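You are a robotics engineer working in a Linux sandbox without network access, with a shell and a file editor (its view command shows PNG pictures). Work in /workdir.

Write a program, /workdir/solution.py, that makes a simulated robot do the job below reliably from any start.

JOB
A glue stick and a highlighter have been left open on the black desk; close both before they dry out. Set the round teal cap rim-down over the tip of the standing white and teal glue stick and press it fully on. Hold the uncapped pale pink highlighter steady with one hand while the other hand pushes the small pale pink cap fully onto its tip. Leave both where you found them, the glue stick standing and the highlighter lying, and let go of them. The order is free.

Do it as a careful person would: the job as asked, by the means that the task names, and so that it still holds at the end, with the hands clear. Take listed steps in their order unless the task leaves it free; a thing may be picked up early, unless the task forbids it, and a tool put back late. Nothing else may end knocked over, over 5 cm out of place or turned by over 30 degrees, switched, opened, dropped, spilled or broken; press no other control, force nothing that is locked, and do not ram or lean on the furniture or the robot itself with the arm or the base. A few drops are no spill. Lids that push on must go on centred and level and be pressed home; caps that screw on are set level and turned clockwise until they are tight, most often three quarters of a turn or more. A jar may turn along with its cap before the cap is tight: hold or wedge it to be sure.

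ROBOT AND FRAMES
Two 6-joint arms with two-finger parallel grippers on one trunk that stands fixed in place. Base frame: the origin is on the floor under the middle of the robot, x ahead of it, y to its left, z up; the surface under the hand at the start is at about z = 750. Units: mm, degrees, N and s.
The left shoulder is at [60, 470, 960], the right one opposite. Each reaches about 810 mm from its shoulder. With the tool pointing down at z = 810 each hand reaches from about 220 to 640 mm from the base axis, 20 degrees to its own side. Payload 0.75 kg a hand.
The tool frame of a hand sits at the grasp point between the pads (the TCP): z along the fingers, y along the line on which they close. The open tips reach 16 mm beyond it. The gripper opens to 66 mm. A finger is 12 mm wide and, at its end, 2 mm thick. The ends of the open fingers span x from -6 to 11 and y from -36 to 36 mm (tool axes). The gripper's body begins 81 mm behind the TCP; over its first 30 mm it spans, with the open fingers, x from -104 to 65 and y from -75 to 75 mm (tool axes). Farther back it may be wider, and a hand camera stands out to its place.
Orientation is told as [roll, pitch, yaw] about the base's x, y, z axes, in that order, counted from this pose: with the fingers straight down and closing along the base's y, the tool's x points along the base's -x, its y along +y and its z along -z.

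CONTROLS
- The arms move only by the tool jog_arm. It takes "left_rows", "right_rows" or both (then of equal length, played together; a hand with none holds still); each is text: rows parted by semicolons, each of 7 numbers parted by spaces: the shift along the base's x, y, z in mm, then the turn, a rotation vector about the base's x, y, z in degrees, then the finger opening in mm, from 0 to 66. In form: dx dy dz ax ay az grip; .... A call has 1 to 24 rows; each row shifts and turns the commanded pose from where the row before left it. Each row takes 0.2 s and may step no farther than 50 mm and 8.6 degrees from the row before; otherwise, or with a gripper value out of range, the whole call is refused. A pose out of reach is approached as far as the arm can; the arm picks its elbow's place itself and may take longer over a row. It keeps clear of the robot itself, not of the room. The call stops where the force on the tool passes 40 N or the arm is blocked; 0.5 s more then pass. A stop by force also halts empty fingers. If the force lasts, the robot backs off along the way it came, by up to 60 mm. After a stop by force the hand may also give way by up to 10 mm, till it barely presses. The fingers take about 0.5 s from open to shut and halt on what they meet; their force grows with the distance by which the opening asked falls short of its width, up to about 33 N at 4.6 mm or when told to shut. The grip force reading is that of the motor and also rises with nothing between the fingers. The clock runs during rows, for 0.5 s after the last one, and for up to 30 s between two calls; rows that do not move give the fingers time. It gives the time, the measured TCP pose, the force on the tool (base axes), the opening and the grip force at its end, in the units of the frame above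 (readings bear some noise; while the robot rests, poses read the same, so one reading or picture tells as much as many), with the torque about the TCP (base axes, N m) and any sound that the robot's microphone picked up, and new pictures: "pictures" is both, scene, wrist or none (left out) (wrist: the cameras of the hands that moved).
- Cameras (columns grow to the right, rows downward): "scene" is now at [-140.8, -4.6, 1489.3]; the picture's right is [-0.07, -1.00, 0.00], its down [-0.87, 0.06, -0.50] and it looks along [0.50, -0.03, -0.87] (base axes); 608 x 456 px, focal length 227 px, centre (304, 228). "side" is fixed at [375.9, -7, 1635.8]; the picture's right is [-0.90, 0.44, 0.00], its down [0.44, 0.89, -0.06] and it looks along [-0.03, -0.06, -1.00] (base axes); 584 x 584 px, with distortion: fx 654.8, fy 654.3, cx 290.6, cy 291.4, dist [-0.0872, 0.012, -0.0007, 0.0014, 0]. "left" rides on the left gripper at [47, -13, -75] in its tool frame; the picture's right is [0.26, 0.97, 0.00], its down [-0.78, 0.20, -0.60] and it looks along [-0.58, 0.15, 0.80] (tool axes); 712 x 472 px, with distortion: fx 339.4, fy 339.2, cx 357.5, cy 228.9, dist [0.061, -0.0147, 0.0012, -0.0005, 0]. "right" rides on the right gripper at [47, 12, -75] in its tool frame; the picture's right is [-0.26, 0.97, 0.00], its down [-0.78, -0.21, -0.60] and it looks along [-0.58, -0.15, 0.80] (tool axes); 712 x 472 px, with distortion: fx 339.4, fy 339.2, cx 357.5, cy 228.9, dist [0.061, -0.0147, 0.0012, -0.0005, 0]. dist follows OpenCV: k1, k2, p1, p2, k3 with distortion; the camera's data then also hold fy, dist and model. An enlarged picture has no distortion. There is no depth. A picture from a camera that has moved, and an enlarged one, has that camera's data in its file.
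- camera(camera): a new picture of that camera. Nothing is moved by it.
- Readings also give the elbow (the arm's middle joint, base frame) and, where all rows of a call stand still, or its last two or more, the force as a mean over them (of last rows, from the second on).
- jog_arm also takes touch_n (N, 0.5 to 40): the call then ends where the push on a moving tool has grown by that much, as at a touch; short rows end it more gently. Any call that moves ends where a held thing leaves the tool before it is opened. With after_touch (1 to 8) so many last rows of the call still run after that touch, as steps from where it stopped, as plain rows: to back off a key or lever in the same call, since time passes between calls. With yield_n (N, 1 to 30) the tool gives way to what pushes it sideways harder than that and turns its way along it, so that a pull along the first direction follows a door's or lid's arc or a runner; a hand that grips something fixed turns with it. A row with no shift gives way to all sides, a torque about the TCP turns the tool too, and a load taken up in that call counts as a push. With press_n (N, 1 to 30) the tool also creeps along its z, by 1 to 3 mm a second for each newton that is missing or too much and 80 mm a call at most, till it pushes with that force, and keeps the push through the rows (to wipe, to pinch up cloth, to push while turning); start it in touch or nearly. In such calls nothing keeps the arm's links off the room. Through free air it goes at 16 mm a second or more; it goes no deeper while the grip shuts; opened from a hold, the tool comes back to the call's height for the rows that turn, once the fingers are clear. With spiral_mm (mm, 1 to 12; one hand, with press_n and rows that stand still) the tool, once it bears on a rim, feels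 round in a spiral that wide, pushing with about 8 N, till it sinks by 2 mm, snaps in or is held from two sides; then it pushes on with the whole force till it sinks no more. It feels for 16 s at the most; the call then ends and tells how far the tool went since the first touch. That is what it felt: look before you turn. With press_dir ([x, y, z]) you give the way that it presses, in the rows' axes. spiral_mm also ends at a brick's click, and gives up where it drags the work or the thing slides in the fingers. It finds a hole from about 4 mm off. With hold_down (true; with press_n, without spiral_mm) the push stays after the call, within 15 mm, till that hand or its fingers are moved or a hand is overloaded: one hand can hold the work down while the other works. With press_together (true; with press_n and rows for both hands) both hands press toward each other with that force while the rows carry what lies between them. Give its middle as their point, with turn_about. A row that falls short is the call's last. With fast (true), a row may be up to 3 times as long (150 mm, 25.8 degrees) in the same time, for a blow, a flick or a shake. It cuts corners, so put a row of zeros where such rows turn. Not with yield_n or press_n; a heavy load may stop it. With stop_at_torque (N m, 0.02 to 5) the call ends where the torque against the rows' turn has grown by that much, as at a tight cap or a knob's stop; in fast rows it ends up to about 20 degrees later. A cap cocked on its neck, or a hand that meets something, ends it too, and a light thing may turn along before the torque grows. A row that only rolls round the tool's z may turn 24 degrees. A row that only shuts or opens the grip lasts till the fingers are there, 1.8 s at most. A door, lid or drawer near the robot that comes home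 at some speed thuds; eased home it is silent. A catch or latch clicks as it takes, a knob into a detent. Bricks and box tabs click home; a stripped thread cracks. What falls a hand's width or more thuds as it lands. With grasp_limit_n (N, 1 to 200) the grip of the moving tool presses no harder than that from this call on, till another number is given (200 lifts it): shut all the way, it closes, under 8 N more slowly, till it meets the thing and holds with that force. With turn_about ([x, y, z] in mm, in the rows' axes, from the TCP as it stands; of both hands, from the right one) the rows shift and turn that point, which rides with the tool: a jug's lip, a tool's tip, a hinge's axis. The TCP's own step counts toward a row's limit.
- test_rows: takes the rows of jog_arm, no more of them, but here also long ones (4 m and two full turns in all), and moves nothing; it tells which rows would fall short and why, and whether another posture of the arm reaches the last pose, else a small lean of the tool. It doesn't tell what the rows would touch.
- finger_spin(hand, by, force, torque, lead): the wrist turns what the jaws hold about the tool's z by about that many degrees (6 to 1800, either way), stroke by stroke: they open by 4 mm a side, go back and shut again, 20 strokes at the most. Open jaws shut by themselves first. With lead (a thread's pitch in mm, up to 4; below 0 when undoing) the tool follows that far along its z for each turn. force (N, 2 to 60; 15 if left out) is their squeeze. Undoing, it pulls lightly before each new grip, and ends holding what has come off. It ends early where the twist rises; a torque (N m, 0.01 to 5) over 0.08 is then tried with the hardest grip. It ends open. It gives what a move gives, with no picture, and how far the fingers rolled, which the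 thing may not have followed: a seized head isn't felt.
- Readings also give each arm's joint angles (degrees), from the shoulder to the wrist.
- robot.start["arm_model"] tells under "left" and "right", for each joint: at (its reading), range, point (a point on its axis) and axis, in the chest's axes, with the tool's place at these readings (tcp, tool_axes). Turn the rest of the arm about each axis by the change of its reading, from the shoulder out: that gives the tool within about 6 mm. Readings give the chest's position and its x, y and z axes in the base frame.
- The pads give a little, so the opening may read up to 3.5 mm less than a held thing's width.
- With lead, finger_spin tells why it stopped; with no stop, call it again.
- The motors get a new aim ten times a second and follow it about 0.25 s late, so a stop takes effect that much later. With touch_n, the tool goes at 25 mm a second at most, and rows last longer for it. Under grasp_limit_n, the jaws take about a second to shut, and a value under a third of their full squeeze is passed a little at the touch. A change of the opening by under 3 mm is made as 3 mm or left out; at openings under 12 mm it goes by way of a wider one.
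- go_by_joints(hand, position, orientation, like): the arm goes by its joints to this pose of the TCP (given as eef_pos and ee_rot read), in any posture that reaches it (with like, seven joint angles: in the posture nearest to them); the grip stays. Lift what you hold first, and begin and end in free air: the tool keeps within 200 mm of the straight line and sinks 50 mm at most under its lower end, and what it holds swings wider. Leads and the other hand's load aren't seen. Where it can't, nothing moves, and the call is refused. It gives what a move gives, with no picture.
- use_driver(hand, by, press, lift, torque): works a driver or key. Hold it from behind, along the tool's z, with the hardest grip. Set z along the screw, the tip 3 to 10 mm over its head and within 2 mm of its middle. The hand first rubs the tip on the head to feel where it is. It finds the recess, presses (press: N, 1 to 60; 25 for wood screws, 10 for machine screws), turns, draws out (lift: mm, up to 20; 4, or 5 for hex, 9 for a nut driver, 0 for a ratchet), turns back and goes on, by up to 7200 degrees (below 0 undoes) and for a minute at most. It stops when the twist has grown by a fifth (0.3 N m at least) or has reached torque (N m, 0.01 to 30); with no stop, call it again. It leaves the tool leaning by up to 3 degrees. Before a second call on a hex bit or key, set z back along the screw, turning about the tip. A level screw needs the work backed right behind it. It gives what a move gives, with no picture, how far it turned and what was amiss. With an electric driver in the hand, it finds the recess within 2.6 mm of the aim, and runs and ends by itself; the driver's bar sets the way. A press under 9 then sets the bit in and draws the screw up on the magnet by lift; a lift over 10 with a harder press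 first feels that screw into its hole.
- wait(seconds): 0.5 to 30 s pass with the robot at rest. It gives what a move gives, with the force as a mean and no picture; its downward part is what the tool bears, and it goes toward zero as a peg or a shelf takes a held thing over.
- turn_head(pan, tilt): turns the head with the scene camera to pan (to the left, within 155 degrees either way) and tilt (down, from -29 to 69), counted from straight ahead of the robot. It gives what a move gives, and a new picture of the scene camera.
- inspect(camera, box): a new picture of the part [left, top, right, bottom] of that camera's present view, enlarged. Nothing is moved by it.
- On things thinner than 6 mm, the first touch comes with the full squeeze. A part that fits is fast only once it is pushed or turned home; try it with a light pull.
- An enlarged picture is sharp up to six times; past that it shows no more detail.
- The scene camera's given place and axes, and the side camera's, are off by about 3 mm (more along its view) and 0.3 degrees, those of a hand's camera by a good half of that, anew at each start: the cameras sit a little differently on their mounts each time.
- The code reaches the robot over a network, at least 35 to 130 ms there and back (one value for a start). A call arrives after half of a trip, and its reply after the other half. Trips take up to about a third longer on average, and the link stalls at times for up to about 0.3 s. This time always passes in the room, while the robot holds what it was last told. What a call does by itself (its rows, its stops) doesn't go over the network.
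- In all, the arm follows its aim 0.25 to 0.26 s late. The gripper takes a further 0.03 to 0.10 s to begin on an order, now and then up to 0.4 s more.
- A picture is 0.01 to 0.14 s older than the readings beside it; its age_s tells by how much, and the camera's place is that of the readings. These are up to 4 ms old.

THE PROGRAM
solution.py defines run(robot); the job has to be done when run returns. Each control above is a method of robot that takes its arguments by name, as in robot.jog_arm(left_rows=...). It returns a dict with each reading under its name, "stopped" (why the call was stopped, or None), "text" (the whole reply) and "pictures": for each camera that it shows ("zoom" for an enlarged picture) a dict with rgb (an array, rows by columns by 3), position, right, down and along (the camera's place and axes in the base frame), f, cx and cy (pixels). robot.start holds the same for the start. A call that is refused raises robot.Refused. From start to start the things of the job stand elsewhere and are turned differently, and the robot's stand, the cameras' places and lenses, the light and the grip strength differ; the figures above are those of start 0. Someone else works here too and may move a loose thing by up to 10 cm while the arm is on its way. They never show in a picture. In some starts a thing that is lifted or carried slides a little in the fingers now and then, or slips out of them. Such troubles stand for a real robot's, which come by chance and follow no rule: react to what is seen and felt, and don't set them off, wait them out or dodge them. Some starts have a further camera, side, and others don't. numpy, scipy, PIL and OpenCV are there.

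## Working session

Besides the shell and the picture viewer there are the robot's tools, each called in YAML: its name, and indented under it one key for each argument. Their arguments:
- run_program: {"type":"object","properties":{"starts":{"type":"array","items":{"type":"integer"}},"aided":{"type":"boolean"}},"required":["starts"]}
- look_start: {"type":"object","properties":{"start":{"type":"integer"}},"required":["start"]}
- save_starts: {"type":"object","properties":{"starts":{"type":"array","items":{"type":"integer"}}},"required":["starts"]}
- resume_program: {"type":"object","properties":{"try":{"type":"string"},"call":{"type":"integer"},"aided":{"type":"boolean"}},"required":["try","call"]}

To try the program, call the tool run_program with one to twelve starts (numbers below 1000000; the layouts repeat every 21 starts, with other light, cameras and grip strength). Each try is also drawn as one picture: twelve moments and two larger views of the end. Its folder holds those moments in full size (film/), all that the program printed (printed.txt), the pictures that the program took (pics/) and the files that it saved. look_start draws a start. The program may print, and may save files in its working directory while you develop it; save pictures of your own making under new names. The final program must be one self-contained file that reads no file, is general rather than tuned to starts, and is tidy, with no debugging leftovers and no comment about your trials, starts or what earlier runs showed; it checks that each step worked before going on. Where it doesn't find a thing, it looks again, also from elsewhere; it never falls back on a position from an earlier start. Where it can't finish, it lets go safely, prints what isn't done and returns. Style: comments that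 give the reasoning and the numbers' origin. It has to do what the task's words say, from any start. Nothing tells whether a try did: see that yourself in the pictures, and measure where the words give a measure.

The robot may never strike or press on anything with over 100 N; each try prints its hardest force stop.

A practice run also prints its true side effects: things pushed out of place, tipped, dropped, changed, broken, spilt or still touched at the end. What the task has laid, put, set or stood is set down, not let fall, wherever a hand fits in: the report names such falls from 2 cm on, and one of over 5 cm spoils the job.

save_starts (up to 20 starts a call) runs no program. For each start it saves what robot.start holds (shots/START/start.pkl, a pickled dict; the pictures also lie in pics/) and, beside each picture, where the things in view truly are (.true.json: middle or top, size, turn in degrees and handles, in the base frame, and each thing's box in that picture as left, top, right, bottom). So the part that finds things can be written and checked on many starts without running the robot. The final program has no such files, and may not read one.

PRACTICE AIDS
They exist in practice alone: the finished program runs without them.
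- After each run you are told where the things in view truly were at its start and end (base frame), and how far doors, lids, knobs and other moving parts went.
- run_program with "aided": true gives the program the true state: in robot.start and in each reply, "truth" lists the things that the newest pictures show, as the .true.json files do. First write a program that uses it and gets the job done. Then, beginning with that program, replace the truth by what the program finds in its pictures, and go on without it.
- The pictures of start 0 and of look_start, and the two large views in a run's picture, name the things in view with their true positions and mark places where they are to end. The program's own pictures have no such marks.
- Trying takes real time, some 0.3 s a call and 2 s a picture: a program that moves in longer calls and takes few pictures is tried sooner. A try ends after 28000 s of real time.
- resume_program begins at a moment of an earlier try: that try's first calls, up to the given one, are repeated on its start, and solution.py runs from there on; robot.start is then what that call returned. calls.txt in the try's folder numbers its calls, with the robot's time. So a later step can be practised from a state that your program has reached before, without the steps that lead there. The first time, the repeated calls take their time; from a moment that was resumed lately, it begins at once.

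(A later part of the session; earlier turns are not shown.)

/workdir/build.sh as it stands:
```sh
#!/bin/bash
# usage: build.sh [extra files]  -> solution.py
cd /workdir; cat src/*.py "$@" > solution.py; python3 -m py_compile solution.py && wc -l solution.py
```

```bash
cd /workdir; cat src/60_moves.py src/65_mate.py
```

```text
# ---------------------------------------------------------------- taking and setting down

# The first leaves the head's camera a free view of the desk; from the others the hands' see more of it.
PARKING = (300, 330, 1000), (400, 200, 980), (260, 150, 980)
HARD = 9.0      # the cost of an arm with its elbow at 35 degrees, or of a hand with 6 mm of room


class Hands(Desk):
    """The moves that the job is made of."""

    def others(self, *leave_out, arm=None):
        """Points on what a hand must keep clear of: the things, and the hand that is not `arm`."""
        points = [skin(thing.shape, thing.T) for thing in self.things
                  if thing.place is not None and thing not in leave_out]
        points += [Bulk(other.gap).skin(other.T) for other in self.arms.values() if arm not in (None, other)]
        return np.vstack(points + [np.zeros((0, 3))])

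    def travel(self, arm, q):
        """Goes to a posture by the joints, no higher than it takes to clear everything."""
        bulk, others = Bulk(arm.gap), self.others(arm.load, arm=arm)
        if arm.load:      # should it slide, it swings between the pads
            bulk = Bulk(arm.gap, arm.load.shape, *(pose(axes=rot([0, k, 0])) @ arm.load.place for k in (-20, 0, 20)))

        def raised(p):
            above = (arm.solve(nudge(arm.forward(p)[0], mm * UP), p) for mm in range(20, 260, 20))
            return [p] + [higher for higher, miss in above if miss < 0.5 and arm.leeway(higher) > 0]

        starts, ends = raised(arm.q + arm.offset), raised(q)
        for i, j in sorted(itertools.product(range(len(starts)), range(len(ends))), key=np.linalg.norm):
            way = arm.way(starts[i], ends[j], 20)
            if all(bulk.room(arm.forward(p)[0], others, working=False) > SAFE for p in way):
                break
        if i:
            arm.go(arm.forward(starts[i])[0], 15, 15, tries=2)
        arm.swing_to(ends[j])

    def approach(self, arm, q):
        """Travels to where a piece of work begins, and sees that nothing was moved meanwhile."""
        self.travel(arm, q)
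        self.watch()

    def bring(self, arm, plan, what):
        """Carries the load to the posture that `plan` gives, and returns the rest of that plan.

        If the load has turned in the fingers on the way, it plans again.
        """
        for _ in range(4):
            q, *rest = cheapest(plan(), what)
            axis = arm.load.place[:3, 2]
            self.approach(arm, q)
            self.loosen(arm.load, SLIP / 5)
            self.look(arm.hand, [arm.load])
            if angle(axis, arm.load.place[:3, 2]) < 6:
                break
        return rest

    def park(self, arm, place=PARKING[0]):
        """Takes a hand up and aside, with its camera turned toward the middle of the desk."""
        side = np.sign(arm.shoulder[1])
        T = pose(np.multiply(place, [1, side, 1]), leaning(-30 * side, 10))
        if np.linalg.norm(np.r_[between(arm.T, T)]) > 50:
            self.travel(arm, min(arm.postures(T), key=lambda q: strain(arm, q)))

    def stand_by(self, arm):
        """Holds a cap low over bare desk, far from the highlighter. If it slips, it is not lost."""
        cap, work = arm.load, self.home[self.pen][:3, 3] * [1, 1, 0]
        targets = [(extra + max(0, 350 - np.linalg.norm(spot - work)) / 8,
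                    resting(cap.shape, tilt, heading(spot - arm.shoulder), spot) @ spin)
                   for extra, spot in self.bare_spots() for tilt in (0, 60, 90) for spin in spins(cap.shape)]
        q, _ = cheapest([best_set_down(arm, cap, cap.place, targets, self.others(cap))], "stand by")
        self.travel(arm, q)
        arm.go(arm.forward(q)[0], 15, 15, tries=1)

    def sight(self, arm, thing, anew=False):
        """Finds a thing with a hand's camera. After a long way the arm may be farther off than thought."""
        for _ in range(2):
            if thing in self.look(arm.hand, [arm.load, thing] if arm.load else [thing]):
                return
            if anew:
                self.doubt_arm(arm)
        arm.fail(f"the {thing.name} is not where it was")

    def pick(self, arm, thing, G, q, far):
        """Comes in along the fingers' line, looking at every half of the way, and takes hold."""
        arm.grip(thing.opening)
        self.approach(arm, q)
        for back in np.geomspace(far, 28, 3 + (far > 130)):
            arm.go(backed(thing.T @ G, back), 5 if back == far else 1.5)
            self.sight(arm, thing, back == far)
        lowest = arm.sag[0, 2] - 1      # from here on it may be the desk that holds the fingertips up
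        for _ in range(2):
            arm.go(thing.T @ G, 1.2, 6, tries=3, lowest=lowest)
            self.look(arm.hand, [thing])
            if np.linalg.norm(between(arm.T, thing.T @ G)[0]) < 2.5:
                break
        arm.grip(0)
        if not -4.5 < arm.gap - 2 * thing.shape.radius < 1:      # the pads give by up to 3.5 mm
            arm.fail(f"the {arm.hand} hand missed the {thing.name}")
        self.change_frame(thing, arm)
        thing.taken = thing.T, thing.place, arm.offset
        self.loosen(thing, [0.5, 2, 0.7, 2, 1, 2])      # closing fingers centre and square it
        self.look(arm.hand, [thing])

    def lower(self, arm, T):
        """Brings the load to pose T on the desk, whose height shows when the hand stops following."""
        goal = T @ inv(arm.load.place)
        arm.go(nudge(goal, 20 * UP), 2, 15)
        for height in range(15, -30, -5):
            before = arm.T[2, 3]
            arm.follow([nudge(goal, height * UP)])
            # Friction alone holds a hand up to 7 mm over its aim.
            if arm.T[2, 3] > max(goal[2, 3] + height + 8, before - 2):
                break
        arm.follow([nudge(goal, (arm.T[2, 3] - goal[2, 3] - 3) * UP)])

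    def let_go(self, arm):
        """Opens the fingers and draws them back the way they point."""
        thing = arm.load
        self.change_frame(thing, None)
        thing.dropped = False
        arm.grip(thing.opening)
        arm.go(backed(arm.T, 50), mm=10, tries=1)

    def set_down(self, arm, targets):
        """Sets the load down at the best of the (cost, pose) that `targets()` gives."""
        thing = arm.load
        T, = self.bring(arm, lambda: [best_set_down(arm, thing, thing.place, targets(), self.others(thing))],
                        f"set the {thing.name} down")
        there, place, offset = thing.taken
        if np.linalg.norm(np.r_[between(there @ inv(place), T @ inv(thing.place))]) < 60:
            arm.offset = offset      # the arm stands much as it did when it took the thing
        self.lower(arm, T)
        self.let_go(arm)

    def put_back(self, arm):
        """Sets the load down where it belongs, else where it was taken from, else on any bare spot.

        If it has swung too far for that, the hand makes up for half of the swing or none: the desk rights it.
        """
        thing = arm.load
        T, place, _ = thing.taken
        goals = nearby(thing.shape, T)
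        if thing in self.caps and thing in self.home:
            goals = spun(thing.shape, nearby(thing.shape, self.home[thing])) + [(cost + 20, T) for cost, T in goals]
        elif thing is not self.pen:      # a cap may as well stand elsewhere
            goals += spun(thing.shape, [(5 + cost, T) for cost, T in self.places(thing, [0])])
        anywhere = spun(thing.shape, [(50 + cost, T) for cost, T in self.places(thing, [90])])

        def targets():
            shift, turn = between(np.eye(4), inv(place) @ thing.place)
            swung = [(15 * part ** 2, nudge(np.eye(4), part * shift, part * turn)) for part in (0, 0.5, 1)]
            return [(cost + more, T @ by) for cost, T in goals for more, by in swung] + anywhere

        self.set_down(arm, targets)

    def places(self, thing, tilts):
        """(cost, pose) for a thing at rest on the bare desk, with any heading."""
        return [(cost, resting(thing.shape, tilt, k, spot)) for cost, spot in self.bare_spots() for tilt in tilts
                for k in (range(0, 360, 30) if tilt else [0] if thing.shape.is_round else [0, 30, 60])]

    def grips(self, thing):
        """Every (arm, grasp) by which a thing may be moved."""
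        return [(arm, grasp(hold, sign * lean)) for arm in self.arms.values() for hold in thing.holds
                for sign in (1, -1) for lean in range(30, 151, 15)]

    def best_move(self, thing, targets):
        """The best way to move a thing to one of these (cost, pose) targets: cost, and what `move` takes."""
        targets, others = spun(thing.shape, best_few(targets)), self.others(thing)
        best = (np.inf,)
        for cost, *way, arm in best_few([(*best_pick(arm, thing, thing.T, G, others), arm)
                                         for arm, G in self.grips(thing)], 30):
            cost += best_set_down(arm, thing, inv(way[0]), targets, others, best[0] - cost)[0]
            best = min(best, (cost, arm, thing, way, targets), key=lambda plan: plan[0])
        return best

    def move(self, arm, thing, way, targets):
        self.pick(arm, thing, *way)
        self.set_down(arm, lambda: targets)

    def ease(self, thing, cost, grips):
        """Moves a thing whose next step costs much to where one of these (cost, arm, grasp) takes it well."""
        if cost < HARD:
            return False
        if thing in self.caps.values() and thing.T[2, 2] < -0.5:
            targets = self.places(thing, [120])      # no wrist turns a cap over: lay it past its tipping point
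        else:
            others, places = self.others(thing), self.places(thing, [90])
            if thing is not self.pen:      # the others are handier standing
                places = self.places(thing, [0]) + [(extra + 3, T) for extra, T in places]
            targets = [(extra + min(more + best_pick(arm, thing, T, G, others)[0] for more, arm, G in grips), T)
                       for extra, T in best_few(places, 360)]
        better, *move = self.best_move(thing, targets)
        if better + 2 < cost:
            self.move(*move)
        return better + 2 < cost

    def bring_home(self, thing):
        """Moves a thing back to where it was found, in two goes if no one grasp serves both places."""
        home, others = self.home[thing], self.others(thing)
        plan = self.best_move(thing, nearby(thing.shape, home))
        grips = best_few([(best_pick(arm, thing, home, G, others)[0], arm, G) for arm, G in self.grips(thing)], 4)
        if not (grips and self.ease(thing, plan[0], grips)):
            self.move(*cheapest([plan], f"bring the {thing.name} back"))


# ---------------------------------------------------------------- putting a cap on

class Mating:
    """A hand that has a cap near its base. Heights are those of the cap's rim over its seat."""

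    def __init__(self, world, arm, base, seat):
        self.world, self.arm, self.cap, self.base, self.seat = world, arm, arm.load, base, seat
        self.tip, self.axis = base.shape.z1 - base.seat, base.T[:3, 2]

    @property
    def rim(self):
        return apply(inv(self.base.T), self.cap.T[:3, 3]) - self.seat[:3, 3]

    def aim(self, height, back=0.0):
        return over(self.base.T, self.seat, self.cap.place, height, back)

    def beside(self, back):
        """How far the rim is beside the line that it is to come down."""
        return np.linalg.norm((self.aim(self.rim[2], back) @ self.cap.place - self.cap.T)[:2, 3])

    def look(self, *more_cameras):
        """Looks where the rim is from its seat. A touch may have moved the base a little."""
        cap, base = self.cap, self.base
        top = apply(base.T @ self.seat, box((-9, 9), (-9, 9), (-25, self.tip)))
        near = np.vstack([apply(cap.T, cap.shape.bounds), top])
        self.world.loosen(base, [0.2, 0.2, 0.1, 0.15, 0.15, 0.1])
        if base not in self.world.look(self.arm.hand, [cap, base], near):
            self.world.sight(self.arm, base)
        for camera in more_cameras:
            self.world.look(camera, [cap, base], near)
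        return self.rim

    def cocked(self):
        """Whether the cap has caught and levers its base or itself over. The stick topples at 17 degrees."""
        if self.rim[2] > self.tip + 2:      # they do not touch
            self.axis = self.base.T[:3, 2]
            return False
        return angle(self.axis, self.base.T[:3, 2]) > 4 or angle(self.axis, self.cap.T[:3, 2]) > 7

    def at_tip(self, height):
        """Whether a rim at this height may be resting on the tip's edge, which is bevelled."""
        return -2.5 < height - self.tip < 0.5

    def descend(self, back):
        """Lowers the cap 4 mm at a time for as long as it goes freely."""
        arm, base = self.arm, self.base
        sag, axis, heights = arm.sag, base.T[:3, 2], [np.inf, np.inf, np.inf, self.rim[2]]
        # Friction alone may hold the arm for two steps.
        while heights[-1] > 3 and heights[-4] - heights[-1] > 2 and not (arm.heard_snap or self.cocked()):
            pushing = self.at_tip(heights[-1])      # then the soft arm gives way forward, by some 1.5 mm
            arm.go(self.aim(max(heights[-1] - 4, 0), back * (heights[-1] > self.tip - 4) + 1.5 * pushing), tries=1)
            height = self.look()[2]
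            # On the tip, a cap that is near the middle gets one more push. More would turn it in the fingers.
            caught = self.at_tip(height) and (pushing or self.beside(back) > 1.8)
            if caught or angle(axis, base.T[:3, 2]) > 1.5 + max(heights[-1] - height, 0) / 2:
                break
            heights.append(height)
        arm.sag = sag      # what held the hand back meanwhile was no sag

    def line_up(self, height, back):
        """Brings the rim to within a millimetre of its line, which is as near as these arms go."""
        for _ in range(4):
            self.arm.go(self.aim(height, back), 0.7, 8, tries=2)
            self.look(*[self.base.holder.hand] if self.base.holder else [])
            if self.cocked() or self.beside(back) < 1:
                return
        if self.beside(back) > 4.5:
            self.arm.fail(f"the {self.arm.hand} hand cannot line the {self.cap.name} up")

    def feel_on(self):
        """Lowers the cap in small steps to its seat. Where it catches, it is lifted and aimed anew."""
        arm, base = self.arm, self.base
        for height, back in ((25, 75), (18, 25)):      # from aside the cap does not yet hide the tip
            self.world.loosen(self.cap, SLIP / 5)
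            arm.go(self.aim(self.tip + height, back), 3, 15)
            self.world.sight(arm, base, back > 50)
        height, arm.heard_snap = self.tip + 9, False
        for peck in range(30):
            # The arms' scatter is wider than the fit, so only about one go in four gets in. And along the
            # line of sight the pictures may be 1.5 mm off: try ever farther to and fro along it.
            back = 0.3 + 0.45 * np.sqrt(peck) * np.sin(2.4 * peck)
            self.line_up(height, back)
            self.descend(back)
            caught = self.rim[2]
            if caught <= 6 or arm.heard_snap:      # the snap begins to resist up to 5 mm over the seat
                return True
            if self.cocked():      # to follow the base now would push it over: draw the cap right off
                arm.follow(line(arm.T, nudge(arm.T, (self.tip + 14 - caught) * self.axis), 6))
                self.world.loosen(base, [2, 2, 1, 4, 4, 1])
                self.world.loosen(self.cap, SLIP / 2)
                self.look()
                height = self.tip + 9
            else:
                height = self.tip + 7 if caught > self.tip - 4 else caught + 4
                arm.follow([nudge(arm.T, (height + 1 - caught) * base.T[:3, 2])])
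        return False

    def push(self, T, newtons):
        """Pushes for a second, and eases off to 3 N in the same call: a snap between two calls goes unheard."""
        self.arm.follow([T] * 6, np.outer([newtons] * 5 + [3], -self.base.T[:3, 2]))

    def press(self):
        """Presses ever harder till the cap snaps. From about 18 N on it slides in a weak grip."""
        for newtons in (5, 9, 13, 17, 21):
            if not self.arm.heard_snap:
                if self.look()[2] < -6:
                    raise Trouble(f"the {self.cap.name} is beside its seat")
                self.push(self.aim(0), newtons)
        self.arm.follow([nudge(self.arm.T, -3 * UP)])      # no strain sideways, and the base stays on the desk

    def press_top(self):
        """With the cap let go, presses on its top with shut fingertips, aiming anew for each press."""
        arm, base, R = self.arm, self.base, self.arm.T[:3, :3]
        tip = min(fingers(0)[0] * [1, 0, 1] @ R.T, key=lambda corner: corner[2])

        def aim(height):
            return pose(apply(base.T, UP * (base.shape.z1 + height)) - tip, R)

        self.world.sight(arm, base)
        arm.grip(0)
        for newtons in (5, 11, 17):      # these read some 8 N higher, and such caps take 25 N at the most
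            if not arm.heard_snap:
                for height in (18, 10, 6):
                    arm.go(aim(height), 1, 10)
                    self.world.look(arm.hand, [base])
                self.push(aim(0), newtons)
        arm.go(aim(25), mm=10, tries=2)
        arm.grip(self.cap.opening)
```

```bash
cd /workdir; cat src/70_job.py; cat bench.py; cat dev_run.py; cat verdict.py
```

```text
# ---------------------------------------------------------------- the job

# Degrees between the fingers and a thing's axis. Under 25 the arms fall short of a standing cap;
# over 60 the hand's camera sees too little of what is under the cap.
CAP_LEANS = (25, 33, 41, 50, 60)
PEN_LEANS = (90, 82, 98)
TRIES = 12


class Job(Hands):
    def __init__(self, robot):
        super().__init__(robot)
        self.closed = set()

    def need(self, *things):
        for thing in things:
            if thing.place is None:
                raise Trouble(f"the {thing.name} is nowhere to be seen")

    def cap_on(self, arm, base, seats=None):
        """Brings the cap in this hand over its base, feels it on and presses it home."""
        cap = arm.load
        others = self.others(cap, base, arm=arm)
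        seat, = self.bring(arm, lambda: [best_mate(arm, cap, cap.place, base, base.T, others, seats)],
                           f"bring the {cap.name} to the {base.name}")
        mating = Mating(self, arm, base, seat)
        if not mating.feel_on():
            if cap.fallen:      # the likeliest reason: this is its closed end
                cap.place = cap.turned_over(cap.place)
                cap.taken = *map(cap.turned_over, cap.taken[:2]), cap.taken[2]
            arm.fail(f"the {cap.name} does not go onto the {base.name}")
        mating.press()
        self.closed.add(base)
        base.shape = CLOSED_STICK if base is self.stick else CLOSED_PEN
        self.let_go(arm)
        cap.place = None
        try:
            if not arm.heard_snap:      # it takes more force than the grip holds, or it went home unheard
                mating.press_top()
        finally:
            if not arm.heard_snap:
                print(f"Perhaps not done: the {cap.name} was pressed onto the {base.name}, but no snap was heard.")

    def take(self, thing, grips):
        """Plans the best of these (onward cost, arm, grasp), or returns None, having first made that easier."""
        grips, others = best_few(grips, 8), self.others(thing)
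        grips = [(more - grips[0][0], arm, G) for more, arm, G in grips]
        plans = [(more + cost, arm, thing, *way) for more, arm, G in grips
                 for cost, *way in [best_pick(arm, thing, thing.T, G, others)]]
        if not (plans and self.ease(thing, min(plan[0] for plan in plans), grips)):
            return cheapest(plans, f"take the {thing.name}")

    def close_glue(self):
        cap, stick = self.teal_cap, self.stick
        self.need(cap, stick)
        if stick.T[2, 2] < 0.9:
            raise Trouble("the glue stick has to stand first")
        grasps, others = [grasp(cap.holds[0], lean) for lean in CAP_LEANS], self.others(cap, stick)
        pick = self.take(cap, [(best_mate(arm, cap, inv(G), stick, stick.T, others)[0], arm, G)
                               for arm in self.arms.values() for G in grasps])
        if pick:
            self.pick(*pick)
            self.cap_on(cap.holder, stick)

    def stand_plans(self, holder, capper, pen_place, cap_place):
        """Ways to hold the highlighter upright on the desk, with the cap coming at it from the side."""
        pen, cap = self.pen, self.pink_cap
        others, bulk = self.others(pen, cap, arm=holder), Bulk(12, pen.shape, pen_place)
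        facing = heading(inv(pen_place)[:3, 2])      # the fingers' direction in the highlighter's frame
        stands = []
        for (extra, spot), turn in itertools.product(self.bare_spots(), (0, -20, 20)):
            T = resting(pen.shape, 0, heading(spot - holder.shoulder) + turn - facing, spot)
            goal = T @ inv(pen_place)
            cost, q = rate(holder, nudge(goal, 40 * UP), goal, bulk, others)
            # At the stand the hand is not guided by sight, so it wants the full room.
            stands.append((cost + extra + (max(0, SAFE + 15 - bulk.room(goal, others)) / 10) ** 2, q, T))
        across = [spin for spin in spins(cap.shape)
                  if abs(np.cos(np.radians(heading((spin @ inv(cap_place))[:3, 2]) - facing))) < 0.7]
        others, hand = self.others(pen, cap), Bulk(12).skin(inv(pen_place))
        return [(cost + best_mate(capper, cap, cap_place, pen, T, np.vstack([others, apply(T, hand)]), across)[0],
                 q, T, across) for cost, q, T in best_few(stands, 25)]

    def close_highlighter(self):
        cap, pen = self.pink_cap, self.pen
        self.need(cap, pen)
        # The highlighter, taken from above, is the harder to reach: its place settles which hand does what.
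        grasps, others = [grasp(pen.holds[0], lean) for lean in PEN_LEANS], self.others(pen, cap)
        holder, = cheapest([(best_pick(arm, pen, self.home[pen], G, others)[0], arm)
                            for arm in self.arms.values() for G in grasps], "take the highlighter")
        capper, = set(self.arms.values()) - {holder}
        picks = [best_pick(holder, pen, pen.T, G, others) for G in grasps]
        if self.ease(pen, min(pick[0] for pick in picks), [(0, holder, grasps[0])]):
            return
        way = cheapest(picks, "take the highlighter")
        grasps = [grasp(cap.holds[0], lean) for lean in CAP_LEANS]
        pick = self.take(cap, [(plan[0], capper, G) for G in grasps
                               for plan in best_few(self.stand_plans(holder, capper, inv(way[0]), inv(G)), 1)])
        if not pick:
            return
        self.pick(*pick)
        self.stand_by(capper)
        self.pick(holder, pen, *way)
        T, across = self.bring(holder, lambda: self.stand_plans(holder, capper, pen.place, cap.place),
                               "stand the highlighter up")
        self.look("scene", [pen])
        self.lower(holder, T)
        self.cap_on(capper, pen, across)
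        self.park(capper)
        self.put_back(holder)

    def astray(self, thing):
        """Whether a thing has fallen, or is not well within 5 cm and 30 degrees of where it was found."""
        if thing.place is None or thing not in self.home:
            return False
        home = self.home[thing]
        return (thing.dropped or np.linalg.norm(apply(thing.T - home, thing.shape.middle)) > 32
                or angle(thing.T[:3, 2], home[:3, 2]) > 20)

    def loose(self):
        """The things that ought to be on the desk."""
        return [thing for thing in self.things if not thing.holder and thing not in map(self.caps.get, self.closed)]

    def recover(self):
        """Lets go safely: the hands put back what they hold, the highlighter first, and stand aside."""
        for attempt in range(4):
            try:
                for arm in self.arms.values():
                    if not arm.load and arm.opening == 0:
                        arm.grip(45)
                    if not arm.load:
                        self.park(arm)
                    elif self.pen.holder not in (None, arm):
                        (self.stand_by if attempt < 2 else self.park)(arm)
                for arm in sorted(self.arms.values(), key=lambda arm: arm.load is not self.pen):
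                    if arm.load:      # what has fallen may lie where this is to go
                        self.survey([thing for thing in self.loose() if thing.place is None])
                        self.put_back(arm)
                        self.park(arm)
                return True
            except Trouble as trouble:
                print(f"While letting go: {trouble}.")
        for arm in self.arms.values():      # the last resort: straight down, as it hangs
            with contextlib.suppress(Trouble):
                if arm.load:
                    T = arm.load.T
                    self.lower(arm, nudge(T, UP * (DESK - apply(T, arm.load.shape.bounds)[:, 2].min())))
                    self.let_go(arm)
        return not any(arm.load for arm in self.arms.values())

    def faults(self):
        """What is still to do, each with the step that does it."""
        stick, pen = self.stick, self.pen
        checks = [(self.astray(stick), "the glue stick does not stand in its place", lambda: self.bring_home(stick)),
                  (stick not in self.closed, "the glue stick is not closed", self.close_glue),
                  (pen not in self.closed, "the highlighter is not closed", self.close_highlighter),
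                  (self.astray(pen), "the highlighter does not lie in its place", lambda: self.bring_home(pen))]
        checks += [(thing.place is None, f"the closed {thing.name} is not to be seen", lambda: None)
                   for thing in self.closed]
        return {fault: step for holds, fault, step in checks if holds}

    def look_round(self):
        """Surveys the desk with the hands aside, and from other places too while something is missing."""
        things, self.overview = self.loose(), None
        for place in PARKING:
            for arm in self.arms.values():
                self.park(arm, place)
            self.survey(things)
            things = [thing for thing in things if thing.place is None]
            if not things:
                break
        for arm in self.arms.values():
            self.park(arm)

    def work(self):
        """Looks at the desk, does the first step that is open, and looks again."""
        tried = []
        for _ in range(4 * TRIES):
            try:
                self.look_round()
                # A step that keeps failing gives way to the next, which may clear its path.
                fault = min(self.faults(), key=lambda fault: tried.count(fault) // 4, default=None)
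                if fault is None or tried.count(fault) >= TRIES:
                    break
                tried.append(fault)
                self.faults()[fault]()
            except Trouble as trouble:
                print(f"Beginning anew: {trouble}.")
                if not self.recover():
                    break
        for fault in self.faults():
            print(f"Not done: {fault}.")


def run(robot):
    Job(robot).work()
# kinematic bench for the planner: perfect sight, perfect arms; reports clearances
from devlib import *
import json,os
TRIES=3
import devlib; devlib.TRIES=4
TN={'glue stick':'glue stick','teal cap':'glue stick cap','highlighter':'highlighter','pink cap':'highlighter cap'}
def layout(n):
    tr={}
    for m in (n,n+21):
        for f in glob.glob('shots/%d/pics/*.true.json'%m):
            j=json.load(open(f))
            for t in (j if isinstance(j,list) else j['things']): tr.setdefault(t['name'],t)
    P={k:true_pose(tr[v]) for k,v in TN.items() if v in tr}
    c=apply(P['highlighter'],PEN.middle)*[1,1,0]+[0,0,750]
    P.setdefault('teal cap',pose(c+[159,158,0])); P.setdefault('pink cap',pose(c+[53,10,0],rot([0,0,45])))
    return P
OVS=pickle.load(open('my/ov.pkl','rb'))
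EDGE=110
class Bench(Job):
    def __init__(s,n,P):
        class Fake: start=pickle.load(open('shots/%d/start.pkl'%n,'rb'))
        Job.__init__(s,Fake); s.P0=P; s.nclosed=P.get('closed',0); s.steps=[]; s.near={}; s.OV=View(OVS[n]); s.overview=s.OV; s.phase=''; s.top=0; s.keep={}
        for t in s.things: s.keep[t]=P[t.name]
        for a in s.arms.values(): s.patch(a)
    def note(s,a):
        b=Bulk(a.gap,a.load.shape,a.load.place) if a.load else Bulk(a.gap)
        for t in s.things:
            if t.place is None or t is a.load or t.holder or t is s.target: continue
            pts=apply(inv(a.T),skin(t.shape,t.T)); d=min((pts@e[:,:3].T+e[:,3]).max(1).min() for e in b.planes)
            if d<s.near.get(t.name,(99,))[0]: s.near[t.name]=(round(d),s.phase)
        o,=[x for x in s.arms.values() if x is not a]
        if s.phase not in('cap_on','let_go'):
            pts=apply(inv(a.T),Bulk(o.gap).skin(o.T)); d=min((pts@e[:,:3].T+e[:,3]).max(1).min() for e in b.planes)
            if d<s.near.get('hand',(99,))[0]: s.near['hand']=(round(d),s.phase)
        if a.load: s.top=max(s.top,apply(a.load.T,a.load.shape.bounds)[:,2].min()-DESK)
    target=None
    def patch(s,a):
        def follow(path,push=0):
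            for T in path:
                if a.load: T=nudge(T,UP*max(0,DESK-apply(T@a.load.place,skin(a.load.shape,np.eye(4)))[:,2].min()))
                a.q,miss=a.solve(T,a.q); s.note(a)
                if miss>3: s.steps.append('MISS%d'%miss)
            if np.any(push): a.heard_snap=True
        def swing_to(q):
            w=list(a.way(a.q,q,2+int(abs(q-a.q).max()/35)))
            for u,v in zip(w,w[1:]):
                if (v<a.range[:,0]).any() or (v>a.range[:,1]).any(): s.steps.append('RANGE')
                for p in np.linspace(u,v,8): a.q=p; s.note(a)
        def grip(o): a.opening=o; a.gap=o if o else 2*s.target.shape.radius-1.3
        a.follow,a.swing_to,a.grip=follow,swing_to,grip
    def look(s,name,things,*a,**k): return things
    def watch(s): pass
    def survey(s,things):
        s.overview=s.OV
        for t in things:
            if t.place is None: s.put(t,s.keep[t],np.ones(6))
            if not t.taken: s.home[t]=s.P0.get(t.name+' home',t.T)
        if s.P0.pop('closed',0):
            for b,sh in ((s.stick,CLOSED_STICK),(s.pen,CLOSED_PEN))[:s.nclosed]: s.closed.add(b); b.shape=sh; s.caps[b].place=None
    def pick(s,arm,thing,G,q,far):
        s.steps.append('%s:%s@%d%s'%(arm.hand[0],thing.name[:4],round(angle(G[:3,2],-UP)),'/%d'%G[2,3] if G[2,3]<-40 else '')); s.phase='pick'; s.target=thing; Job.pick(s,arm,thing,G,q,far); s.phase=''
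    def travel(s,arm,q):
        p,t=s.phase,s.target; s.phase='travel'; s.target=None; Job.travel(s,arm,q); s.phase,s.target=p,t
    def cap_on(s,arm,base,*a):
        s.phase='cap_on'; s.target=base; Job.cap_on(s,arm,base,*a); s.steps.append('on%s e%d'%(np.round(base.T[:2,3]).astype(int),arm.q[2])); s.phase=''
    def let_go(s,arm):
        if s.phase!='cap_on': s.target=arm.load
        else: s.keep['c']=arm.load; arm.load.shape=Shape([('teal',rod(1,0,12))],True)
        t=arm.load; s.phase='let_go'; Job.let_go(s,arm); s.phase=''
        if 100<angle(t.T[:3,2],UP)<140: t.place=resting(t.shape,90,heading(t.T[:3,2]),apply(t.T,t.shape.middle)*[1,1,0]); s.steps.append('tip')
    def lower(s,arm,T): s.phase='lower'; s.target=None; Job.lower(s,arm,T); s.phase=''
    def stand_by(s,arm): Job.stand_by(s,arm); s.steps.append('wait%s'%np.round(arm.T[:3,3]).astype(int))
def go(n,P,tag=''):
    import devlib
    W=Bench(n,P); t0=time.time(); out=[]; devlib.print=lambda *a: out.append(a[0].replace('there is no safe way to','no way').replace('highlighter','pen')[:70])
    W.work()
    for b in (W.stick,W.pen):
        d=np.linalg.norm(apply(b.T-W.home[b],b.shape.middle)); a=angle(b.T[:3,2],W.home[b][:3,2])
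        if d>3 or a>3: W.steps.append('%s off %d/%d'%(b.name[:4],d,a))
    print(n,tag,'|',' '.join(W.steps).replace('  ',' ').replace('[ ','['),'|',' '.join('%s %d %s'%(k[:4],*v) for k,v in W.near.items() if v[0]<25),'| top %d %.0fs'%(W.top,time.time()-t0),sorted(set(out)) or '',flush=True)
if __name__=='__main__':
    for n in [int(v) for v in sys.argv[2:]]:
        rng=np.random.default_rng([int(os.environ.get('SEED',0)),n])
        P={k:nudge(T,rng.normal(0,1,3)*[1,1,0]) for k,T in layout(n).items()}; tag=''
        M=sys.argv[1]; SHP={k:SH[v] for k,v in TN.items()}
        if M!='-':
            name={'t':'teal cap','p':'pink cap','h':'highlighter','H':'highlighter','s':'glue stick'}[M[0]]; sh=SHP[name]
            if M[1]!='m': P[name+' home']=P[name]
            P['closed']={'h':1,'p':1,'H':2,'s':1}.get(M[0],0) if M[1]!='m' else 0
            if M[0]=='H': sh=CLOSED_PEN
            others=np.vstack([skin(SHP[k],P[k]) for k in TN if k!=name])
            c=apply(P['highlighter'],PEN.middle)*[1,1,0]
            while 1:
                h=rng.uniform(0,360); mid=apply(P[name],sh.middle)*[1,1,0]
                if M[1]=='m': T=nudge(P[name],rot(UP*h)@[rng.uniform(40,100),0,0])
                else: T=resting(sh,90 if M[1]=='l' else 180,h,mid+np.clip(rng.normal(0,40,3),-80,80)*[1,1,0])
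                side=(apply(T,sh.middle)-c)@unit([-1,1,0])
                if (M[0]!='h' or np.linalg.norm(skin(sh,T)-P['pink cap'][:3,3],axis=1).min()>28) and np.linalg.norm(skin(sh,T)[::7,None]-others,axis=2).min()>(25 if M[1]=='m' else 3) and -90<side<EDGE: break
            P[name]=T; tag='%s h%d'%(np.round(apply(T,sh.middle)[:2]).astype(int),h)
        go(n,P,tag)


# ---- development wrapper
import pickle, time, traceback, functools
np.set_printoptions(precision=1,suppress=True,linewidth=220)
LOG=[]; CUR={}
def dlog(*a):
    R=CUR['R']; LOG.append('#%d '%len(R.log)+' '.join(str(v) for v in a))
class Logged:
    def __init__(s,robot):
        s._r=robot; s.start=robot.start; s.Refused=robot.Refused; s.log=[]; s.truth={t['name']:t for t in robot.start.get('truth',[])}
    def __getattr__(s,name):
        f=getattr(s._r,name)
        def call(**kw):
            r=f(**kw); r['call']=(name,kw); s.log.append(('',r))
            for t in r.get('truth',[]) or []: s.truth[t['name']]=t
            if r.get('heard') or r.get('stopped'): dlog('!!',r.get('heard'),r.get('stopped'))
            return r
        return call
TN={'glue stick':'glue stick','teal cap':'glue stick cap','highlighter':'highlighter','pink cap':'highlighter cap'}
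_locate=locate; _measure=World.measure
def locate(view,shape,guess,spread,solids):
    fit=_locate(view,shape,guess,spread,solids); CUR.setdefault('fit',[]).append((guess,spread,solids,fit)); return fit
_take=World.take_in
def dev_take(self,fit,*a): ok=_take(self,fit,*a); CUR['took']=fit if ok else None; return ok
World.take_in=dev_take
def dev_measure(self,name,view,thing,*a,**k):
    CUR['fit']=[]; CUR['took']=None; d=self.doubt(name,thing); ok=_measure(self,name,view,thing,*a,**k); R=CUR['R']; r=R.log[-1][1]
    n=([i for i,f in enumerate(CUR['fit']) if f[3] is CUR['took']] or [0])[0]; guess,spread,so,fit=CUR['fit'][n]
    r.setdefault('fits',[]).append(dict(thing=thing.name,cam=name,shape=thing.shape.parts,guess=guess,spread=spread,C=fit.C,share=fit.share,solids=so,cov=fit.cov,ok=ok,held=thing.holder and thing.holder.hand))
    s,t=between(guess,fit.C); tr=[t_ for t_ in r.get('truth') or [] if t_['name']==TN[thing.name]]
    dlog('   ',name[0],'%-11s %s %.2f n%d'%(thing.name,'ok' if ok else 'NO',fit.share,100+n),s,t,'doubt',d,*(('err',apply(thing.T,thing.shape.middle)-tr[0]['centre'],'tilt',tr[0].get('tilt')) if tr else ()))
    return ok
World.measure=dev_measure
def trace(cls,name,after=None):
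    f=getattr(cls,name)
    @functools.wraps(f)
    def g(self,*a,**k):
        if not after: dlog('>',name,*[getattr(v,'hand',None) or v.name for v in a if hasattr(v,'hand') or hasattr(v,'name')])
        r=f(self,*a,**k)
        if after: after(self,*a,**k)
        return r
    setattr(cls,name,g)
for n in ('survey','watch','stand_by','pick','travel','lower','let_go','cap_on','close_glue','close_highlighter','recover','put_back','move','bring_home','bring'):
    if hasattr(Job,n): trace(Job,n)
def after_follow(s,path,push=None):
    extra=''
    W=CUR['W']
    for base,cap in W.caps.items():
        if cap.holder is s and base.place is not None:
            p=apply(inv(base.T),cap.T[:3,3])-[0,0,base.seat]
            if np.linalg.norm(p)<45: extra='rim %s'%p
    dlog(' ',s.hand[0],'go',s.T[:3,3],'err',np.r_[between(path[-1],s.T)],'F',np.array(s.reply[s.hand+'_contact_force']),'gap',s.gap,extra,'push %s'%push[0] if push is not None else '')
trace(Arm,'follow',after_follow)
trace(Arm,'swing_to',lambda s,q: dlog(' ',s.hand[0],'swung',s.T[:3,3],'q',s.q,'off',s.offset,'t',s.reply['clock']))
trace(Arm,'grip',lambda s,o: dlog(' ',s.hand[0],'grip',o,'gap',s.gap,s.reply[s.hand+'_gripper_force']))
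_look=World.look
def rimtxt(W,cap,base):
    D=inv(base.T)@cap.T; return 'RIM %s tilt %s'%(np.round(D[:3,3]-[0,0,base.seat],1),np.round(np.degrees(D[:2,2]),1))
def dev_look(W,name,things,points=None,**k):
    r=_look(W,name,things,points,**k)
    if points is not None and len(things)==2 and things[0].holder:
        cap,base=things; dlog('    ',name[0],rimtxt(W,cap,base))
        if SCENE2 and name==cap.holder.hand and base is W.stick:
            keep=W.P.copy(),W.head_error.copy(),[a.offset.copy() for a in W.arms.values()],[t.place for t in W.things]
            _look(W,'scene',things,points,least=0.5); dlog('     s',rimtxt(W,cap,base))
            W.P,W.head_error=keep[:2]
            for a,o in zip(W.arms.values(),keep[2]): a.offset=o
            for t,p in zip(W.things,keep[3]): t.place=p
    return r
World.look=dev_look; SCENE2=False
DROPS=0
_un=shows_hole
def shows_hole(view,shape,C,z):
    v=_un(view,shape,C,z); dlog('   END z',z,'hole',v); CUR['R'].log[-1][1]['end']=(shape.is_round,C,z,v); return v
trace(Desk,'tell_ends',lambda s,cap,before: cap.fallen and dlog('   ends',cap.name,cap.T[:3,2]))
_swing=Arm.swing_to
def dev_swing(s,goal):
    W=CUR['W']; n=CUR.setdefault('dropped',{}); rng=CUR.setdefault('rng',np.random.default_rng(int(abs(s.rest.sum())*10)))
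    if s.load in W.caps.values() and n.get(s.load,0)<DROPS:
        n[s.load]=n.get(s.load,0)+1
        s.go(nudge(s.T,UP*(DESK+rng.uniform(50,90)-s.load.T[2,3]),s.T[:3,1]*rng.choice([-1,1])*rng.uniform(8,15)),15,tries=1)
        dlog('DROP',s.load.name,s.load.T[:3,3]); s.grip(s.gap+10); s.grip(0)
    _swing(s,goal)
Arm.swing_to=dev_swing
_fit_at=World.fit_at
def dev_fit_at(W,name,view,thing,place):
    CUR['fit']=[]; fit=_fit_at(W,name,view,thing,place); guess,spread,so,_=CUR['fit'][0]
    CUR['R'].log[-1][1].setdefault('fits',[]).append(dict(thing=thing.name,cam=name,shape=thing.shape.parts,guess=guess,spread=spread,C=fit.C,share=fit.share,solids=so,cov=fit.cov,ok=None,held=None))
    cap=W.caps.get(thing); dlog('    AT',thing.name,'%.2f'%fit.share,(inv(guess)@fit.C)[:3,3],*(('gap %.1f enc %.1f'%tuple((inv(B)@cap.T)[2,3]-thing.seat for B in (W.camera(name)@fit.C,thing.T)),) if cap and cap.holder else ()))
    return fit
World.fit_at=dev_fit_at
trace(Mating,'press_top'); trace(Mating,'press')
_print=print
def print(*a): dlog('PRINT',*a); _print('#%d'%len(CUR['R'].log),*a)
def run(robot):
    CUR.clear(); LOG.clear(); R=CUR['R']=Logged(robot); t0=time.time()
    try:
        CUR['W']=Job(R); CUR['W'].work()
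    except Exception: print(traceback.format_exc()[-700:])
    finally:
        open('dev.txt','w').write('\n'.join(LOG)+'\n'); pickle.dump((R.start,R.log),open('log.pkl','wb'))
        _print('real %.0fs cpu %.0fs'%(time.time()-t0,time.process_time()))
_cocked=Mating.cocked
def dev_cocked(s):
    v=_cocked(s)
    if v: dlog('COCKED',s.base.name,'%.1f %.1f'%(angle(s.axis,s.base.T[:3,2]),angle(s.axis,s.cap.T[:3,2])),s.rim)
    return v
Mating.cocked=dev_cocked
import pickle,sys,glob,re,numpy as np
for d in sorted(sum([glob.glob('runs/%s*'%a) for a in sys.argv[1:]],[])):
    st,log=pickle.load(open(d+'/log.pkl','rb')); first={}; last={}; worst=0
    for i,(_,r) in enumerate([('',st)]+log):
        for t in r.get('truth') or []:
            first.setdefault(t['name'],t); last[t['name']]=(i,t)
            if t['name']=='glue stick': worst=max(worst,t.get('tilt',0))
    c=lambda n:np.array(last[n][1]['centre'])
    snaps=[i for i,(_,r) in enumerate(log,1) if 'snap' in str(r.get('heard'))]
    other=[(i,r['heard']) for i,(_,r) in enumerate(log,1) if r.get('heard') and 'snap' not in str(r.get('heard'))]
    print(d[5:],'n',len(log),'glue cap',np.round(c('glue stick cap')-c('glue stick'),1),'@',last['glue stick cap'][0],'pen cap %.1f'%np.linalg.norm(c('highlighter cap')-c('highlighter')),'@',last['highlighter cap'][0],
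      'moved %.0f %.0f'%tuple(np.linalg.norm(c(n)-first[n]['centre']) for n in('glue stick','highlighter')),'worst tilt',worst,'snaps',snaps,other)
```

```bash
cd /workdir; grep -n "^DROPS" dev_run.py; ./build.sh dev_run.py; awk 'length>120' src/*.py; ls runs | tail -5
```

```text
72:DROPS=0
1722 solution.py
038_start70
038_start72
039_start55
039_start62
039_start72
```

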